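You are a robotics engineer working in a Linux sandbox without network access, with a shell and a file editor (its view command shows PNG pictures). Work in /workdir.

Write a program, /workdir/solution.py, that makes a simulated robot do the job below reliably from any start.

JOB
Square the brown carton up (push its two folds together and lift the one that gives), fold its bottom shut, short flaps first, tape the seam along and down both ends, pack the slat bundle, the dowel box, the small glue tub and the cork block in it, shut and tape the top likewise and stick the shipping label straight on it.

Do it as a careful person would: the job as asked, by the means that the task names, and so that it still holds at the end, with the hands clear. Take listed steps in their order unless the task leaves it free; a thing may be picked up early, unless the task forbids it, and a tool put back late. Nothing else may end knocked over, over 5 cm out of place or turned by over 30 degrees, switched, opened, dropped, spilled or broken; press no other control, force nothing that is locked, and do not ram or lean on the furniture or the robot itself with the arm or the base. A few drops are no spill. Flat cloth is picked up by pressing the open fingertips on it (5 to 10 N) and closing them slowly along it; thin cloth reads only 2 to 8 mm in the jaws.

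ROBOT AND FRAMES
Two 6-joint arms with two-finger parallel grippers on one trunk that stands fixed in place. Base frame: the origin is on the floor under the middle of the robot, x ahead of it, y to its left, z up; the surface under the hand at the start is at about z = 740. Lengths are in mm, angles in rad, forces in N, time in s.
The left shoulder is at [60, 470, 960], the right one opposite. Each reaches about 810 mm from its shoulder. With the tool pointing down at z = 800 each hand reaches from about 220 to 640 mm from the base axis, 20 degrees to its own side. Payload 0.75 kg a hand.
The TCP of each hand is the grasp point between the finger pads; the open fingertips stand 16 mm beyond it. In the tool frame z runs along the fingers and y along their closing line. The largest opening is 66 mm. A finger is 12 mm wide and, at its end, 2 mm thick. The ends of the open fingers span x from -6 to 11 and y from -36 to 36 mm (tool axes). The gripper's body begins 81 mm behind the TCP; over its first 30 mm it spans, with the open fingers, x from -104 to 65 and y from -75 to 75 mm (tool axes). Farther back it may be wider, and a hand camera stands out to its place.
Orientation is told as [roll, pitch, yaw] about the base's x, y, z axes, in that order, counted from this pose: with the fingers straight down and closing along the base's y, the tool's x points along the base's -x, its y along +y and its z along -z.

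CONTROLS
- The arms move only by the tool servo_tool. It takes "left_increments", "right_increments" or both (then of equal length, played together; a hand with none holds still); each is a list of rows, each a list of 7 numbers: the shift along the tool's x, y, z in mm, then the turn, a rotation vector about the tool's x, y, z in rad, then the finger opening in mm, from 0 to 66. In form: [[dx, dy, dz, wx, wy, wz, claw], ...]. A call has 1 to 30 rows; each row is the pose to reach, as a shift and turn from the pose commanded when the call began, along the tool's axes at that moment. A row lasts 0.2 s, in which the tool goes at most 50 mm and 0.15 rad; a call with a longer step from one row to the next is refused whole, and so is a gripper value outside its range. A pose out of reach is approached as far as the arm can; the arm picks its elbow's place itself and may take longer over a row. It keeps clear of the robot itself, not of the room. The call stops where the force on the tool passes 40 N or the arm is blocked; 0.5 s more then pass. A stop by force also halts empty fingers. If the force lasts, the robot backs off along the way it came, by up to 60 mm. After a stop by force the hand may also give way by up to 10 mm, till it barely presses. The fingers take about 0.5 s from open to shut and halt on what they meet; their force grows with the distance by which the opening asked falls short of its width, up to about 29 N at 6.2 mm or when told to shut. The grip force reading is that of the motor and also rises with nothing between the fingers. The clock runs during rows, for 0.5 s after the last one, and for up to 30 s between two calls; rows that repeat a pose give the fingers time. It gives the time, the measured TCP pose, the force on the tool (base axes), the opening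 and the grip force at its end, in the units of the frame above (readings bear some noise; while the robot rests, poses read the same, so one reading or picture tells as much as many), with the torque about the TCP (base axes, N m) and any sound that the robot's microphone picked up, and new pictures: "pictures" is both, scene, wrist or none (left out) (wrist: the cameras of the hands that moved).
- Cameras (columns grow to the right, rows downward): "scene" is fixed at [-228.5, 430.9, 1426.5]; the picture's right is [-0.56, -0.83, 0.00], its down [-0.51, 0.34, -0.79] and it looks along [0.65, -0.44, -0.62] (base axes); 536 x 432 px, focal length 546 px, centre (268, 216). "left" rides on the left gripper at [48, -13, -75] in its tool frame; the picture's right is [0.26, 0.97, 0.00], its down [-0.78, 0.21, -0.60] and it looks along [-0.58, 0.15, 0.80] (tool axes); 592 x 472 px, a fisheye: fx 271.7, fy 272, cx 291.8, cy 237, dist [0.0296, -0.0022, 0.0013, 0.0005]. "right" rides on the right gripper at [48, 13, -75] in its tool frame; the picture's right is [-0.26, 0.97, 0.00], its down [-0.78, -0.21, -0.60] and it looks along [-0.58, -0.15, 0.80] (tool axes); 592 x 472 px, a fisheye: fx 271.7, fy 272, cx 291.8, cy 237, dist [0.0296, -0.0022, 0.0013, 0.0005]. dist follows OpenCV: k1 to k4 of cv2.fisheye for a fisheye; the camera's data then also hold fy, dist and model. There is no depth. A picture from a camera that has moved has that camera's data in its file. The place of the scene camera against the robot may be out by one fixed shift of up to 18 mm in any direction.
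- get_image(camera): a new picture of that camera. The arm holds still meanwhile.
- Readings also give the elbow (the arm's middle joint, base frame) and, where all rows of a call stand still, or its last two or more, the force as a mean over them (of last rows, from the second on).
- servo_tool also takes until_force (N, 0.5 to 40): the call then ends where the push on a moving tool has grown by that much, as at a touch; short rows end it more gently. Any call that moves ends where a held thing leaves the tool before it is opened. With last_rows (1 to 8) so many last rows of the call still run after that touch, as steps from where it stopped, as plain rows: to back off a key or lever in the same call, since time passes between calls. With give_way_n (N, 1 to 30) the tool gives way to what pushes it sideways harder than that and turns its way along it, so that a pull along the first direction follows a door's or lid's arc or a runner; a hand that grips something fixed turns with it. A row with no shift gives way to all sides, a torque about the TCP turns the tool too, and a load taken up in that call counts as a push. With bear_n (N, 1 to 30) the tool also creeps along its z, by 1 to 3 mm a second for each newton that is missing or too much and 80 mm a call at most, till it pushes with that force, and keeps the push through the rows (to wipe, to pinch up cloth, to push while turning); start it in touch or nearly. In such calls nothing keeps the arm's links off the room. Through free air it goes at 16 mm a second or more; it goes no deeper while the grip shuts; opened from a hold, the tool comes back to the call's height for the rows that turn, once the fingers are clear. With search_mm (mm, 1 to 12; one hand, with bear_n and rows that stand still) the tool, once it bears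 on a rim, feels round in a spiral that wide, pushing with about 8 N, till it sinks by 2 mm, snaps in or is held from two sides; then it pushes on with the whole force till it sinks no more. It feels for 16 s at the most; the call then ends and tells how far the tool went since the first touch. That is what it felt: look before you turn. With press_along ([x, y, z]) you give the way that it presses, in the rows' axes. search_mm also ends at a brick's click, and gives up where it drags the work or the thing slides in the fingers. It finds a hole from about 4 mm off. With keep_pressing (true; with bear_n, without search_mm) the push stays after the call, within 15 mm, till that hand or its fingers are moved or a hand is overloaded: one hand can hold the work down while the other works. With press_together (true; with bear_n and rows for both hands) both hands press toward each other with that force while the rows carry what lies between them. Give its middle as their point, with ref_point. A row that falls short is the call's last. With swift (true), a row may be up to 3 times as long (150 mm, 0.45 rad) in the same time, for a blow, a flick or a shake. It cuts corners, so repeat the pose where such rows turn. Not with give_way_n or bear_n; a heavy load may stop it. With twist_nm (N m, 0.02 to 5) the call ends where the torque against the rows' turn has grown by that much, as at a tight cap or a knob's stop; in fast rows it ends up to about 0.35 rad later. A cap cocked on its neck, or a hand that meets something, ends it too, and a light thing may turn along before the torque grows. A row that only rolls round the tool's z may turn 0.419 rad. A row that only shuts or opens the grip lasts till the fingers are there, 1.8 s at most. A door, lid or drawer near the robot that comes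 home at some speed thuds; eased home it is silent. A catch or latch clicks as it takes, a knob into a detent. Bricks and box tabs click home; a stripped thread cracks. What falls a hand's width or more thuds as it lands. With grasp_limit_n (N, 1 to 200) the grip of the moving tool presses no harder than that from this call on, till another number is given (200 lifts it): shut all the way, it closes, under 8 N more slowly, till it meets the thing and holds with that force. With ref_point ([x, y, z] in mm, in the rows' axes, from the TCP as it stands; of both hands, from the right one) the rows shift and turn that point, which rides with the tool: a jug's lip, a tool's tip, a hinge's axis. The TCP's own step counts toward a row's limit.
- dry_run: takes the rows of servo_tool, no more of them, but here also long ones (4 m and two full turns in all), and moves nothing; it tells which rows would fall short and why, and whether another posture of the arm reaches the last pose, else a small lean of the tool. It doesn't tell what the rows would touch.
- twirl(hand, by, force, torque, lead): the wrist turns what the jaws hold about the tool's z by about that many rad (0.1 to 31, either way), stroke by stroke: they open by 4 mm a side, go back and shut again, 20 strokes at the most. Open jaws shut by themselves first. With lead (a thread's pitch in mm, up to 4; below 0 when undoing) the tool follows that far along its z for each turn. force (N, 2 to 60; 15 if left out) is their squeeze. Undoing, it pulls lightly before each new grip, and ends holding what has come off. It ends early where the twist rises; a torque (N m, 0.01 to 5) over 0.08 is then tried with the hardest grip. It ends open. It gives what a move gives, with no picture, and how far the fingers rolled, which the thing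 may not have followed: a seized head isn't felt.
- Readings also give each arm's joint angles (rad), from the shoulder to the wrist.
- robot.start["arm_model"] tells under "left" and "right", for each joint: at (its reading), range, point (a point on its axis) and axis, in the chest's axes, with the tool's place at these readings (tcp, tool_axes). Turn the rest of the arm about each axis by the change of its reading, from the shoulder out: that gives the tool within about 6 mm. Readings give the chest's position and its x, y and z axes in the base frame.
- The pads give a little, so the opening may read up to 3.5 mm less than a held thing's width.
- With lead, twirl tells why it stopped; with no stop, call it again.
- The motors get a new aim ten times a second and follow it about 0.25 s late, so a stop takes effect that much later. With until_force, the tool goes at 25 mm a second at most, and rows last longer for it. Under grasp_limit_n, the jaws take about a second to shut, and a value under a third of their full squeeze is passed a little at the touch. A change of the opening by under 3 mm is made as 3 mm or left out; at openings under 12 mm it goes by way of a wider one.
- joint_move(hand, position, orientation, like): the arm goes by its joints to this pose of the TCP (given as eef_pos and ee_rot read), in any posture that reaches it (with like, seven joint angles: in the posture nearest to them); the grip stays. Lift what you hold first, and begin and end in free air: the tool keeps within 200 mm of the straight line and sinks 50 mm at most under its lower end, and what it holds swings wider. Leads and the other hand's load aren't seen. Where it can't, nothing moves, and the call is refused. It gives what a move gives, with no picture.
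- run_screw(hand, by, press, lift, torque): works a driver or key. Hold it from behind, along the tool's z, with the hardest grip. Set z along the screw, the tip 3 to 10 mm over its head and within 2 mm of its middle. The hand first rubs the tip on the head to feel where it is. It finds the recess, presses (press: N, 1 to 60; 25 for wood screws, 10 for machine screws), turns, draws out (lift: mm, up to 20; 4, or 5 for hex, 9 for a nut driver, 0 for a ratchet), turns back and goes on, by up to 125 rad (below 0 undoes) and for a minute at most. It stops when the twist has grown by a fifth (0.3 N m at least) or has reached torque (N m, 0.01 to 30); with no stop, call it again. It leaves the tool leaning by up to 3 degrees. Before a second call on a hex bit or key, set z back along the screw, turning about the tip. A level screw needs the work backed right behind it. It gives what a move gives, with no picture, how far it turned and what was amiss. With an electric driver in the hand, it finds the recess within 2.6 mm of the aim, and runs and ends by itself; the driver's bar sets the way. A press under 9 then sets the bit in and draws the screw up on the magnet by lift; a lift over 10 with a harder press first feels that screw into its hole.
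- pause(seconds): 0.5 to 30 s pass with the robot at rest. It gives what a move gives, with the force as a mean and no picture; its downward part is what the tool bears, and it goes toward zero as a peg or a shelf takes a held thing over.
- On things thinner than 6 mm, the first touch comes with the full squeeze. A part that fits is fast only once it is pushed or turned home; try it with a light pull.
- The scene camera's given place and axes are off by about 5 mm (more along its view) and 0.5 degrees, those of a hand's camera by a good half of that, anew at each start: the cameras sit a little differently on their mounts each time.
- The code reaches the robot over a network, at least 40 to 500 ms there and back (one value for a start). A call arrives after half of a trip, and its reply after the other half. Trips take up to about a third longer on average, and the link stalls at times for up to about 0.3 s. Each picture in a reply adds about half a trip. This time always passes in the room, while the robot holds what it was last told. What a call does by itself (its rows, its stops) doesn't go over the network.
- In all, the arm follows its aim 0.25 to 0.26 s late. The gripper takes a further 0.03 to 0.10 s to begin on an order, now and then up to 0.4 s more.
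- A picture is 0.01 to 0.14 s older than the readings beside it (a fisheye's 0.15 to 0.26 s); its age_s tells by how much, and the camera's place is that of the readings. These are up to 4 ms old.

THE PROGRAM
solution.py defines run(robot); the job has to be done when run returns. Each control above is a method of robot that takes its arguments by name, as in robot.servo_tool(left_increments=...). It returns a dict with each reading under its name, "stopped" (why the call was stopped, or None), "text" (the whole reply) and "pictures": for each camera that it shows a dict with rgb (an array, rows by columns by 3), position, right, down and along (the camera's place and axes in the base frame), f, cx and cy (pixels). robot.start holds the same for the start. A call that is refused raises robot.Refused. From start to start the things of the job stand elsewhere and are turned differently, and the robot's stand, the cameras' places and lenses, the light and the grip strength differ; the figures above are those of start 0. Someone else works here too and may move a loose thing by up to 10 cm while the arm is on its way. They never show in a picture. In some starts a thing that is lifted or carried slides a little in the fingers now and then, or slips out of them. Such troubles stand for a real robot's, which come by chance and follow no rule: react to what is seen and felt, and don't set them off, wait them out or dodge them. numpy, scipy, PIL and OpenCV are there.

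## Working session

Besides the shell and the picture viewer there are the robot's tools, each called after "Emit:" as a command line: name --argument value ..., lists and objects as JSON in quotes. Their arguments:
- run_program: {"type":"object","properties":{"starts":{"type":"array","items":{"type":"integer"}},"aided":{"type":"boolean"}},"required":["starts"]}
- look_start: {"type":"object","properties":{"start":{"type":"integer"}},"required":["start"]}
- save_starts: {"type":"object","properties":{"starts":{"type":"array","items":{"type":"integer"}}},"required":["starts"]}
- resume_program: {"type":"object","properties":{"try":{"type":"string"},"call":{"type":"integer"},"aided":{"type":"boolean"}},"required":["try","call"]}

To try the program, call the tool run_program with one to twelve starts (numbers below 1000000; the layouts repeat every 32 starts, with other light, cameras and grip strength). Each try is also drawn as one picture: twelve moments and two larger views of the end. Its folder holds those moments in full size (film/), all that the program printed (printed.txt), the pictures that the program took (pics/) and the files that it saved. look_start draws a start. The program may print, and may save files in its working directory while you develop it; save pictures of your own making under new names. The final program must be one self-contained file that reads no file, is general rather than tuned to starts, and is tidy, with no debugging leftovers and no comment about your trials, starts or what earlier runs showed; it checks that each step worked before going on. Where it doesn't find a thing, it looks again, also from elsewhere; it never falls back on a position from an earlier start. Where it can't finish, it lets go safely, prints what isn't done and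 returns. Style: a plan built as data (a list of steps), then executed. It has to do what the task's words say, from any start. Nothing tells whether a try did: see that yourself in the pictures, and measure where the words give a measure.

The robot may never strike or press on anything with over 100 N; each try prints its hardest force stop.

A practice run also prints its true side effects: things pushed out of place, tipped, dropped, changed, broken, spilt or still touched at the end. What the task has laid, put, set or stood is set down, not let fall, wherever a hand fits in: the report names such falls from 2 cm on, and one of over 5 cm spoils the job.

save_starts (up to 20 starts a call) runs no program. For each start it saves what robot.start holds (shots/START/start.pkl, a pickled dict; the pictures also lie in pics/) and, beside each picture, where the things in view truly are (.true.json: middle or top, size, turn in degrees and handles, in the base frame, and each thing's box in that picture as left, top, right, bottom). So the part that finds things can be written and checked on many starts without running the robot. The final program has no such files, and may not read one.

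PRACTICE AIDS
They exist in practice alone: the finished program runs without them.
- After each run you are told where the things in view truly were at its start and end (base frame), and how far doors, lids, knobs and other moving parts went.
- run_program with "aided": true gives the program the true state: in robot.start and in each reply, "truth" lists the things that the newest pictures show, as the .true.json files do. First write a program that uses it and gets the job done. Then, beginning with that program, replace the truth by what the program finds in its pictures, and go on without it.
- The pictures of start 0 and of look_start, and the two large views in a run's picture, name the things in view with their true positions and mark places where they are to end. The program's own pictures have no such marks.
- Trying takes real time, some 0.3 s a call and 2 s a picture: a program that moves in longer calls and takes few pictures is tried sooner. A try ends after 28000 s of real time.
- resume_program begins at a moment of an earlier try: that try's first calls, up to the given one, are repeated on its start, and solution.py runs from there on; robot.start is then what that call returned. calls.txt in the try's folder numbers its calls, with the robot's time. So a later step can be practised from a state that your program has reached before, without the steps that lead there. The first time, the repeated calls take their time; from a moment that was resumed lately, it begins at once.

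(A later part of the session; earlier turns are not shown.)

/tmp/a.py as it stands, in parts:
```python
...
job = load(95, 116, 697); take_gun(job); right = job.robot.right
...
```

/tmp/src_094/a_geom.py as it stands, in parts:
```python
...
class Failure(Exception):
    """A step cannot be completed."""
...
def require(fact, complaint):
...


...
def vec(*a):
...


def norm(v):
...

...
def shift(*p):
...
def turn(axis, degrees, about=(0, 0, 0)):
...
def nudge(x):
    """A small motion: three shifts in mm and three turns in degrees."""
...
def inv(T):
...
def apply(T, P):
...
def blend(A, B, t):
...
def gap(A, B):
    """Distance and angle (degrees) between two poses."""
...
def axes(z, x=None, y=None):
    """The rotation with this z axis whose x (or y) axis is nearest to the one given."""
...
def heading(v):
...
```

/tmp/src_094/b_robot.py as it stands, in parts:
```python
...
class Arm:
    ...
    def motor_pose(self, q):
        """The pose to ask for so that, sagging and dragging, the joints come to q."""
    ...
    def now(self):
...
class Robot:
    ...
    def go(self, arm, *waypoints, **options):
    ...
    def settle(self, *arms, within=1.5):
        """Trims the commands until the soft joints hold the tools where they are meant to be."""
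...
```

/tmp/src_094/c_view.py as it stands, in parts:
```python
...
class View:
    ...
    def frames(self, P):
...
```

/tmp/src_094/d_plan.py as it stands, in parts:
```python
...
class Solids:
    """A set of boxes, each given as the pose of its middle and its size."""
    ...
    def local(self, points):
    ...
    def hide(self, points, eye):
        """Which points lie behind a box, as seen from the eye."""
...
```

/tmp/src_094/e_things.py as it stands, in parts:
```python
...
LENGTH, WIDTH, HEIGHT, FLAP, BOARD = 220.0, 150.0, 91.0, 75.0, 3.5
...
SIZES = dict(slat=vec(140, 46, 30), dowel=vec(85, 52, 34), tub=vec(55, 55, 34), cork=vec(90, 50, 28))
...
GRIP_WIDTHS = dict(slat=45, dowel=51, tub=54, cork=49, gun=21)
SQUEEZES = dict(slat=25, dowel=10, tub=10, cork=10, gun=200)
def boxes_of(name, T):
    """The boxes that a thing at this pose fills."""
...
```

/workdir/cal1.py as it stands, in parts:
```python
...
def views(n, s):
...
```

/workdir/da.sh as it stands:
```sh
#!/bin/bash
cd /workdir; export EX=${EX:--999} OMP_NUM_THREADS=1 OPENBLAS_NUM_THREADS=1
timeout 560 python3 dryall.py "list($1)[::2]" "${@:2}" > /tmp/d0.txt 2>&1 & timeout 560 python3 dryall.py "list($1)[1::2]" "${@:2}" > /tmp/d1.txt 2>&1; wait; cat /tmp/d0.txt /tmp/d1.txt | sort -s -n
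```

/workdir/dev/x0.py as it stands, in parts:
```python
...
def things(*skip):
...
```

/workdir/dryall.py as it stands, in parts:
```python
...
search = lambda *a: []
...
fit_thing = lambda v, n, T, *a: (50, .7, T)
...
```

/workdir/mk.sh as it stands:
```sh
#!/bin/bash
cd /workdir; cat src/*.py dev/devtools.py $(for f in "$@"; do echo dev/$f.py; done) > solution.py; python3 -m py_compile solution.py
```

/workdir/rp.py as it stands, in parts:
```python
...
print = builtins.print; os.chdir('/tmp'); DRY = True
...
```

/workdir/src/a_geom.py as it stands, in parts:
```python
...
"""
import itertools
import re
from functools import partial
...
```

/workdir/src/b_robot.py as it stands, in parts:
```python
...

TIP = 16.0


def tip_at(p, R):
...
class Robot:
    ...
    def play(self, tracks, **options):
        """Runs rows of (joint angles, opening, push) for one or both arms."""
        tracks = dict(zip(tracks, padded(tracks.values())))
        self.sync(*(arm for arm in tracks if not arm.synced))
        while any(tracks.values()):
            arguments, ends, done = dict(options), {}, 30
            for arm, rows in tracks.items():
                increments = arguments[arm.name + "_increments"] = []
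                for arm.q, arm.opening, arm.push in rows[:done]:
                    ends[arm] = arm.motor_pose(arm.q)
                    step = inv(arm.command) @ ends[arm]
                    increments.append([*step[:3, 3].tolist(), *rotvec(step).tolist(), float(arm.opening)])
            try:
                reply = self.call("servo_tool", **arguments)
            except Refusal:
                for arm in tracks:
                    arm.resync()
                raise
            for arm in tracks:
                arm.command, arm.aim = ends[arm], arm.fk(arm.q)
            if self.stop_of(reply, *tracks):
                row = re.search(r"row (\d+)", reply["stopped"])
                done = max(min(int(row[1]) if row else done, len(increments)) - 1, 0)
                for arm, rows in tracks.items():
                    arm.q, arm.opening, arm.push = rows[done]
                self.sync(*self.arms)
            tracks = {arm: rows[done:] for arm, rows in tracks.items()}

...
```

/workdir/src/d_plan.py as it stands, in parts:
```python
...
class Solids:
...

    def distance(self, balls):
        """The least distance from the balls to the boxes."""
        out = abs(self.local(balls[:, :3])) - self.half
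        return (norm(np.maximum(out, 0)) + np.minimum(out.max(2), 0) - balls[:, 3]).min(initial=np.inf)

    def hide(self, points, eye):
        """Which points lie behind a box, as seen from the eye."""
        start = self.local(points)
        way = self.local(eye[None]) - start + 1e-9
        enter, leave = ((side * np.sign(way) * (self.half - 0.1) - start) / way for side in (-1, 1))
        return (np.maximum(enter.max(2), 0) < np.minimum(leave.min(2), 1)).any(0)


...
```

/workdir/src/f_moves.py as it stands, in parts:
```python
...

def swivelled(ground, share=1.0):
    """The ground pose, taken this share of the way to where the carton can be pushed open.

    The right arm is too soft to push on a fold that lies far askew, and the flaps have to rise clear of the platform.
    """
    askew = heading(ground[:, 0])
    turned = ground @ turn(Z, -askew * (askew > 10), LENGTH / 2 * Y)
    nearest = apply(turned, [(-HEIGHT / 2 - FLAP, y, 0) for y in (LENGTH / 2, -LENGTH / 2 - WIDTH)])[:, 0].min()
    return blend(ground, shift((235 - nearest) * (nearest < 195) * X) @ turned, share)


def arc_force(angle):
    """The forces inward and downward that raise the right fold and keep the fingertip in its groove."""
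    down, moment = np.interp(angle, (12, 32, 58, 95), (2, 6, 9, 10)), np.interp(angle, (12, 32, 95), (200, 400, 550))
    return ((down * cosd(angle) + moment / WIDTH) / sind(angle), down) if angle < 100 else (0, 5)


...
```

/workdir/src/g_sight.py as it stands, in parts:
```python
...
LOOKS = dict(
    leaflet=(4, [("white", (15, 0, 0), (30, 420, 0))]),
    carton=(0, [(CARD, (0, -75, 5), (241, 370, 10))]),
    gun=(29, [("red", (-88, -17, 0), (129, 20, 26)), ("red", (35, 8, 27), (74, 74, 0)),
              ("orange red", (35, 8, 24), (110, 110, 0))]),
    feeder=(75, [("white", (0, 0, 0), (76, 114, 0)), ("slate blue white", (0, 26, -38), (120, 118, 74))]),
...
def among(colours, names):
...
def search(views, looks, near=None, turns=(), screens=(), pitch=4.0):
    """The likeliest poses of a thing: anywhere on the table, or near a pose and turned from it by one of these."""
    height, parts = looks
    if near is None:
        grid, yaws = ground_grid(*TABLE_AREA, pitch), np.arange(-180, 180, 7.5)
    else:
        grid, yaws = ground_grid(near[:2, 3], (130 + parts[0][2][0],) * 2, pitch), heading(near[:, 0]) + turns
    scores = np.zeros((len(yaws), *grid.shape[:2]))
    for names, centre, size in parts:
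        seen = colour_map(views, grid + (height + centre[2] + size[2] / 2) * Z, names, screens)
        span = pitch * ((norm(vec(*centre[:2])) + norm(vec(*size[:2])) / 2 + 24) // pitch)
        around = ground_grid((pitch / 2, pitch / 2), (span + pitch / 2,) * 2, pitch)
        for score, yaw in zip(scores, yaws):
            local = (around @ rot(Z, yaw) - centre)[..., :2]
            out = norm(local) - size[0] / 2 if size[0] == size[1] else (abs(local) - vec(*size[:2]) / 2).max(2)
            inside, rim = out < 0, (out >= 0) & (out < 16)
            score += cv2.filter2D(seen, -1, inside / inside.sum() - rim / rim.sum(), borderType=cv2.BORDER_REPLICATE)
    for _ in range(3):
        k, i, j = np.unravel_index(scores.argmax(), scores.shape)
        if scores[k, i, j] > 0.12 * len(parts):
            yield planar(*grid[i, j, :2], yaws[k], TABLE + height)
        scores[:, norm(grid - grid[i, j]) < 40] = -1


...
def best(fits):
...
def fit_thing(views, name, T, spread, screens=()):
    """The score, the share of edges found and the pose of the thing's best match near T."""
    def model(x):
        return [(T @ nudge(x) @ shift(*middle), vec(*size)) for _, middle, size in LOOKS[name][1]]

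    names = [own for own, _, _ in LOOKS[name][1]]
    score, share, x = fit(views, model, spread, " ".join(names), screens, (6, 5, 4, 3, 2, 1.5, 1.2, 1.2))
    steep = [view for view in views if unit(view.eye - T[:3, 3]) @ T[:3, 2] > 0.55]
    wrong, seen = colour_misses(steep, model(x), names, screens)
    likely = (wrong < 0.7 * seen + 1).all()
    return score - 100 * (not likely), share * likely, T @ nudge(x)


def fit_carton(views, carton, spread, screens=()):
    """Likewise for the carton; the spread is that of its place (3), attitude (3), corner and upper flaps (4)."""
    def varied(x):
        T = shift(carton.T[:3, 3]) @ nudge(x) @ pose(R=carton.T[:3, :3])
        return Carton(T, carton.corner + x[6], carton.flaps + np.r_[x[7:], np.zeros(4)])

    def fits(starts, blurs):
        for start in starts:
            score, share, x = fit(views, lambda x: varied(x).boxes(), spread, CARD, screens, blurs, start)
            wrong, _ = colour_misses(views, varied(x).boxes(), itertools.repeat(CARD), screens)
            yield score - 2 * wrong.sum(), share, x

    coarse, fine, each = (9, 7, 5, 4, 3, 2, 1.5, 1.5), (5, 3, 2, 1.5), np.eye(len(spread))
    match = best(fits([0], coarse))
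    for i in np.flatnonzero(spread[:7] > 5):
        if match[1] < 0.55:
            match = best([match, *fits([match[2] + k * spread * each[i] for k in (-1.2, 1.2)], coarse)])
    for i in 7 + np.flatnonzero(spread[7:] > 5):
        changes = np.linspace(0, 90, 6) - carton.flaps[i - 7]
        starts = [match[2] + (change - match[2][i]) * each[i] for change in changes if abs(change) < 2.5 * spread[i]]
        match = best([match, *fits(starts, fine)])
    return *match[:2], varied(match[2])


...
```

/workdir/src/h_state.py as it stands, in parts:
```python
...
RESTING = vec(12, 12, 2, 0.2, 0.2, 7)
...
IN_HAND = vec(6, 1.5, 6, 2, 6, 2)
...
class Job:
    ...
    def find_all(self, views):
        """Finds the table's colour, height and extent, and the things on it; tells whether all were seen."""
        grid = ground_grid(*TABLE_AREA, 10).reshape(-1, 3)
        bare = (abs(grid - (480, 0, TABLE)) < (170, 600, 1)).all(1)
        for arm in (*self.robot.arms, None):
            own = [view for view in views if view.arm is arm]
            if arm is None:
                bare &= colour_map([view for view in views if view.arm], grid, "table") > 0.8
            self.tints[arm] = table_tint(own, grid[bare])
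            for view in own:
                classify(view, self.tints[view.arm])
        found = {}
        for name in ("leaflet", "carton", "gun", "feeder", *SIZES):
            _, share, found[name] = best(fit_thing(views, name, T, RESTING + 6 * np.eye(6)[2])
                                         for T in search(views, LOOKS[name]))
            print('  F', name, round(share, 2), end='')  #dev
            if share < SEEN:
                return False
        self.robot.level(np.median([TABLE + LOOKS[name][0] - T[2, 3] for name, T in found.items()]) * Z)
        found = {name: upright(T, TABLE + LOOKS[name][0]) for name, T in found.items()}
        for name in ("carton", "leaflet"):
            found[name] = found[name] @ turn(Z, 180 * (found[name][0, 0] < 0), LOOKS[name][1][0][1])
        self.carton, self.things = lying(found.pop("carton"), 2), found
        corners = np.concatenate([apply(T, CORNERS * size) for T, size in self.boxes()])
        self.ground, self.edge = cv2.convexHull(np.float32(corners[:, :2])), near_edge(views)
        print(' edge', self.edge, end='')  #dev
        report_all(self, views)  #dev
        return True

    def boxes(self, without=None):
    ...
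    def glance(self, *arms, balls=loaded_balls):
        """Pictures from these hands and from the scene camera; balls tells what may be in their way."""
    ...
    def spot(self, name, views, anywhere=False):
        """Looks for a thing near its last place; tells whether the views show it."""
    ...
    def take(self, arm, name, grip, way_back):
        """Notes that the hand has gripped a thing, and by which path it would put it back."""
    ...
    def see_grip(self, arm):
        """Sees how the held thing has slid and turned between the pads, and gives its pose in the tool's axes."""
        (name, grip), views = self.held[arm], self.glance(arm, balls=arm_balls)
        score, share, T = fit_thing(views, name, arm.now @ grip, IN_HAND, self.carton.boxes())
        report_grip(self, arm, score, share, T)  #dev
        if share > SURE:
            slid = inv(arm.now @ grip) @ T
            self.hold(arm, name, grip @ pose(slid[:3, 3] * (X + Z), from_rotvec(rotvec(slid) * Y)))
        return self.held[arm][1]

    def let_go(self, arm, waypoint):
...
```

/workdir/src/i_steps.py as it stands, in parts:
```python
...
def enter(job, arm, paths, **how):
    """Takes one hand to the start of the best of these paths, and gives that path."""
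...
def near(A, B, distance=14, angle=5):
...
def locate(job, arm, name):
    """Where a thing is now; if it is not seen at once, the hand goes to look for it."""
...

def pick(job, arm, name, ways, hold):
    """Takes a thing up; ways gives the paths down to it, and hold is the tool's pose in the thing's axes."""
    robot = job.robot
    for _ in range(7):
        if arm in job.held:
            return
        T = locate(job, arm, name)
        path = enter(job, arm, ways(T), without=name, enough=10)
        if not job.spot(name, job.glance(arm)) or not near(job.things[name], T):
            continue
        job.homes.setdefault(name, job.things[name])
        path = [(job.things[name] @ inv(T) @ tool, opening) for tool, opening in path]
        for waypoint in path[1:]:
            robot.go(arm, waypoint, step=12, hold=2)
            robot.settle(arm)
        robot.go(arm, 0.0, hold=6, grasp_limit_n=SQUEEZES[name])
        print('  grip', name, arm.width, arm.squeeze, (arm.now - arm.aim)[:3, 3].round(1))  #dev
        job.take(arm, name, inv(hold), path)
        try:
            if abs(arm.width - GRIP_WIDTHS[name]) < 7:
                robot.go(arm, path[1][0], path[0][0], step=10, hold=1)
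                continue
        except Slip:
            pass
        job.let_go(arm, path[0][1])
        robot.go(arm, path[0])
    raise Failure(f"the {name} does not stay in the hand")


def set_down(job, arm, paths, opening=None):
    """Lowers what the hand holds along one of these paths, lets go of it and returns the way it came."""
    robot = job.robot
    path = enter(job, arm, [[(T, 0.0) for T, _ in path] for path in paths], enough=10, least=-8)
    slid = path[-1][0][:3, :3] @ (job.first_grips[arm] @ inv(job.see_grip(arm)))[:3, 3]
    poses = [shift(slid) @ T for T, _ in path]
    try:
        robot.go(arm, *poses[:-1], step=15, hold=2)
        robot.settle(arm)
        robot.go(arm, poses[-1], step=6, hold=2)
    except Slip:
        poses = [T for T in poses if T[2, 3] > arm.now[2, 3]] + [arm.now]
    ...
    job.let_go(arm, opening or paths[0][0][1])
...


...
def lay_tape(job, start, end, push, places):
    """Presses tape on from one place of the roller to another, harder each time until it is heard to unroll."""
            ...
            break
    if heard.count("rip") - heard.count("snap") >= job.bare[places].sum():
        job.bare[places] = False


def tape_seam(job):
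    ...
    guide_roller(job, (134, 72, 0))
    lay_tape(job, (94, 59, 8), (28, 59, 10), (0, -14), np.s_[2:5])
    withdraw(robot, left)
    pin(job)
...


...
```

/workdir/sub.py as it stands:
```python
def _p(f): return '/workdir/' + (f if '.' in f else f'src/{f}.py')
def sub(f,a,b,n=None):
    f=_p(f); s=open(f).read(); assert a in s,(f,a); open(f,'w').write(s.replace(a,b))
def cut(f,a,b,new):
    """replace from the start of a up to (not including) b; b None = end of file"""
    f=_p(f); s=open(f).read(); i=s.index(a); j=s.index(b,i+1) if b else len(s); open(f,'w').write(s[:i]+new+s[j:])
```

View /workdir/v/a.png

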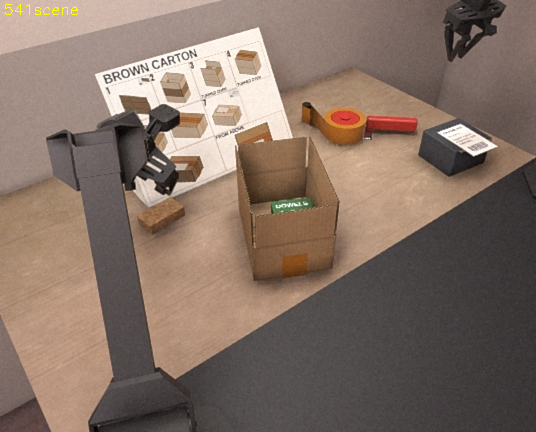

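```bash
cd /workdir; cp -r src bak/src_095; cat > /tmp/e.py <<'EOF'
import sys; sys.path.insert(0, '/workdir')
from sub import *
# A
cut('d_plan', "    def distance(self, balls):", "    def hide(", '''    def distances(self, points):
        out = abs(self.local(points)) - self.half
        return (norm(np.maximum(out, 0)) + np.minimum(out.max(2), 0)).min(0, initial=np.inf)

    def distance(self, balls):
        """The least distance from the balls to the boxes."""
        return (self.distances(balls[:, :3]) - balls[:, 3]).min(initial=np.inf)

''')
sub('g_sight', "    for _ in range(3):\n        k, i, j = np.unravel", "    scores[:, Solids(screens).distances(grid.reshape(-1, 3) + height * Z).reshape(grid.shape[:2]) < 8] = -1\n    for _ in range(3):\n        k, i, j = np.unravel")
sub('g_sight', "likely = (wrong < 0.7 * seen + 1).all()", "likely = (wrong < 0.7 * seen + 1).all() and Solids(screens).distances(apply(T, [x[:3]]))[0] > 4")
sub('h_state', '''        found = {}
        for name in ("leaflet", "carton", "gun", "feeder", *SIZES):
            _, share, found[name] = best(fit_thing(views, name, T, RESTING + 6 * np.eye(6)[2])
                                         for T in search(views, LOOKS[name]))
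''', '''        found = {}
        for name in ("leaflet", "carton", "gun", "feeder", *SIZES):
            screens = [box for other in list(found)[2:] for box in boxes_of(other, found[other])]
            _, share, found[name] = best(fit_thing(views, name, T, RESTING + 6 * np.eye(6)[2], screens)
                                         for T in search(views, LOOKS[name], screens=screens))
''')
# B
sub('g_sight', "def fit_carton(views", '''def fit_held_gun(view, tool, grip):
    """Likewise for the gun in the hand, by the outline of its red disc in the upper half of that hand's picture."""
    def misses(x, rays):
        disc = inv(tool @ nudge(x) @ grip @ shift(35, 8, 26.5))
        eye, ways = apply(disc, view.eye), rays @ disc[:3, :3].T
        far = -eye[2] / ways[:, 2]
        return np.r_[(norm(eye + ways * far[:, None]) - 36.5) * 120 / abs(far), x / (10, 1.5, 10, 2, 10, 2)]

    fits = []
    for outline in cv2.findContours(np.uint8(among(view.colours, "red")), cv2.RETR_EXTERNAL, cv2.CHAIN_APPROX_NONE)[0]:
        rays = view.rays(outline[::5, 0])
        rays = rays[view.frames(view.eye + rays)]
        if len(rays) > 30 and outline[..., 1].max() < view.centre[1]:
            found = least_squares(misses, np.zeros(6), loss="soft_l1", args=[rays], max_nfev=30)
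            agreed = abs(found.fun[:len(rays)]) < 1.2
            fits.append((agreed.sum(), 2 * agreed.mean() - 1, tool @ nudge(found.x) @ grip))
    return best(fits)


def fit_carton(views''')
sub('h_state', '''        (name, grip), views = self.held[arm], self.glance(arm, balls=arm_balls)
        score, share, T = fit_thing(views, name, arm.now @ grip, IN_HAND, self.carton.boxes())
''', '''        (name, grip), views = self.held[arm], self.glance(arm, balls=arm_balls)
        if name == "gun":
            score, share, T = fit_held_gun(views[1], arm.now, self.first_grips[arm])
        else:
            score, share, T = fit_thing(views, name, arm.now @ grip, IN_HAND, self.carton.boxes())
''')
# C
sub('b_robot', '''                    ends[arm] = arm.motor_pose(arm.q)
''', '''                    last, wanted = ends.get(arm, arm.command), arm.motor_pose(arm.q)
                    ends[arm] = blend(last, wanted, 1 / max(1, *(gap(last, wanted) / LONGEST_ROW)))
''')
sub('b_robot', "TIP = 16.0\n", "TIP = 16.0\nLONGEST_ROW = vec(47, 8.2)\n")
# D
cut('f_moves', "def swivelled(", "def arc_force", '''def swivelled(ground, share=1.0):
    """The ground pose, turned about the left fold this share of the way to where the carton can be pushed open.

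    The right arm is too soft to push on a fold that lies far ahead, and the flaps have to rise clear of the platform.
    """
    askew, corner = heading(ground[:, 0]), apply(ground, (-HEIGHT / 2 - FLAP, -LENGTH / 2 - WIDTH, 0))
    angle = -askew if askew > 10 else min(6 - askew, 13) * (corner[0] < 195)
    return ground @ turn(Z, share * angle, LENGTH / 2 * Y)


''')
# E
cut('i_steps', "def pick(job", "def set_down", '''def descend(job, arm, name, path):
    """Goes down a path to a thing; tells whether that has stayed in its place and nothing was in the way."""
    T = job.things[name]
    for waypoint in path[1:]:
        job.robot.go(arm, waypoint, step=12, hold=2)
        if arm.now[2, 3] > arm.aim[2, 3] + 12:
            return False
        job.robot.settle(arm)
        if waypoint is not path[-1] and job.spot(name, job.glance(arm)) and gap(job.things[name], T)[0] > 12:
            return False
    return True


def pick(job, arm, name, ways, hold):
    """Takes a thing up; ways gives the paths down to it, and hold is the tool's pose in the thing's axes."""
    robot = job.robot
    for _ in range(7):
        if arm in job.held:
            return
        T = locate(job, arm, name)
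        path = enter(job, arm, ways(T), without=name, enough=10)
        if not job.spot(name, job.glance(arm)) or not near(job.things[name], T):
            continue
        path = [(job.things[name] @ inv(T) @ tool, opening) for tool, opening in path]
        if descend(job, arm, name, path):
            job.homes.setdefault(name, job.things[name])
            robot.go(arm, 0.0, hold=6, grasp_limit_n=SQUEEZES[name])
            print('  grip', name, arm.width, arm.squeeze, (arm.now - arm.aim)[:3, 3].round(1))  #dev
            job.take(arm, name, inv(hold), path)
            with contextlib.suppress(Slip):
                if abs(arm.width - GRIP_WIDTHS[name]) < 7:
                    robot.go(arm, path[1][0], path[0][0], step=10, hold=1)
                    continue
            job.let_go(arm, path[0][1])
        robot.go(arm, path[0])
    raise Failure(f"the {name} does not stay in the hand")


''')
sub('a_geom', "import itertools\n", "import contextlib\nimport itertools\n")
# F
sub('i_steps', '''    if heard.count("rip") - heard.count("snap") >= job.bare[places].sum():
        job.bare[places] = False
''', '''    if heard.count("rip") - heard.count("snap") >= job.bare[places].sum():
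        job.bare[places] = False
    return "rip" in heard
''')
sub('i_steps', '''    lay_tape(job, (94, 59, 8), (28, 59, 10), (0, -14), np.s_[2:5])
''', '''    unrolled = lay_tape(job, (94, 59, 8), (28, 59, 10), (0, -14), np.s_[2:5])
    require(unrolled or not bare[2:5].all(), "the tape does not take on the flaps")
''')
EOF
python3 /tmp/e.py; ./mk.sh rep y1; cat pt1.py | head -40; ./da.sh '[19,20,10,0]' | cut -c1-500
```

```text
from tipfit import *
import time
NAMES = dict(slat='slat bundle', dowel='dowel box', tub='small glue tub', cork='cork block', gun='red tape gun', label='shipping label', carton='brown carton', leaflet='leaflet')
def prep(vs,more=()):
    for cam in ('left','right','scene'):
        t=table_tint([v for v in vs if v.name==cam])
        for v in [*vs,*more]:
            if v.name==cam: classify(v,t)
def tpose(th,k):
    t=th.get(NAMES[k])
    if t is None: return None
    return planar(*t['centre'][:2],t['yaw']+90*(k in('carton','leaflet')),TABLE+LOOKS[k][0])
PAL=np.array([(0,0,0),(90,90,140),(0,0,255),(0,200,0),(150,120,120),(230,190,60),(255,120,0),(255,0,0),(255,255,255)],np.uint8)
def overlay(v,boxes,sc=1):
    im=up(v.rgb,sc).copy()
    for T,size in boxes:
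        p=apply(T,edge_pieces(size)); k=in_sight(v,p.mean(1),boxes)
        for a,b in (((v.project(p[k])+.5)*sc-.5)*16).astype(int): cv2.line(im,tuple(a),tuple((a+b)//2),(0,255,255),1,cv2.LINE_AA,4)
    return im
if __name__=='__main__':
  for s in (0,2,5,9,19):
    r,vs=survey_of(82,s); t0=time.time(); prep(vs); th=vs[-1].truth; print(s,round(time.time()-t0,1))
    for k in LOOKS:
        t0=time.time(); c=list(search(vs,k)); t1=time.time(); G=tpose(th,k); T=c[0][1]
        if k=='carton' and T[0,0]<0: T=T@turn(Z,180,-75*Y)
        T,share=fit_thing(vs,k,T,vec(12,12,8,.1,.1,8))
        print(f'  {k:8}',np.round([a for a,b in c],2),f'{share:.2f}',T[:3,3].round() if G is None else f"{(T-G)[:3,3].round(1)} {wrap(heading(T[:,0])-heading(G[:,0]),180 if k in SIZES and k!='label' else 360):.1f}",f'{t1-t0:.1f}s {time.time()-t1:.1f}s')
0 |1: |2: 13   slide 170 12 7 |3: 6 16 18 15 6 20 20 8 20 19 |4: 11 |5: 10 0 0 |6: 10 3 3 |7: 10 6 6 |8: 10 4 4 |9: 20 6 5 16 20 20 7 20 20 8 20 20 |10: 10 20 18 19 |11: 20 18 |12:
10 |1:   spot gun 6.1 (array([ 555., -315.]), -15) 6 10 |2: 18   slide 170 17 5 |3: 6 16 18 15 7 20 20 10 20 19 |4: 11 |5: 10 0 0 |6: 10 3 3 |7: 10 6 6 |8: 10 4 4 |9: 20 6 5 16 20 20 7 20 20 10 20 20 |10: 10 20 20 19 |11: 20 18 |12: 19 7 9
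19 |1:   style 35 0   spot tub 8.0 (array([585., 240.]), 0) 10 10 |2: 14   slide 130 14 1 |3: 6 16 18 15 6 20 20 8 20 19 |4: 11 |5: 10 0 0 |6: 10 3 3 |7: 10 6 6 |8: 10 4 4 |9: 20 6 5 16 20 20 7 20 20 8 20 20 |10: 10 20 20 19 |11: 20 18 |12:
20 |1:   spot gun 10.0 (array([ 580., -390.]), 45) 7 10 |2: 19   slide 130 17 6 |3: 6 16 18 15 8 20 20 10 20 19 |4: 11 |5: 10 0 0 |6: 10 3 3 |7: 10 6 6 |8: 10 4 4 |9: 20 6 5 16 20 20 8 20 20 10 20 20 |10: 10 20 20 19 |11: 20 18 |12: 8 10
```

```bash
cd /workdir && ls && wc -l src/*.py && cat mk.sh
```

```text
__pycache__
bak
cal1.py
cal2.py
cal3.py
cal4.py
cal5.py
cols.py
ct.py
da.sh
dc.sh
design.py
design2.py
design3.py
dev
dry.py
dryall.py
extra.json
f.py
g.py
gd.py
id1.py
mk.sh
mont.py
mv.py
o.sh
o2.py
ob.pkl
off.py
ortho.py
out.sh
pe.py
pe2.py
pe3.py
pics
pl.py
plane.py
pt1.py
pt2.py
pt2d.py
pt3.py
pt4.py
pt4d.py
pt4s.py
py
rp.py
runs
shots
solution.py
src
start0
sub.py
t1.py
t2.py
t3.py
t4.py
tipfit.py
v
   132 src/a_geom.py
   298 src/b_robot.py
   123 src/c_view.py
   188 src/d_plan.py
    98 src/e_things.py
   264 src/f_moves.py
   278 src/g_sight.py
   141 src/h_state.py
   757 src/i_steps.py
    72 src/j_main.py
  2351 total
#!/bin/bash
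cd /workdir; cat src/*.py dev/devtools.py $(for f in "$@"; do echo dev/$f.py; done) > solution.py; python3 -m py_compile solution.py
```

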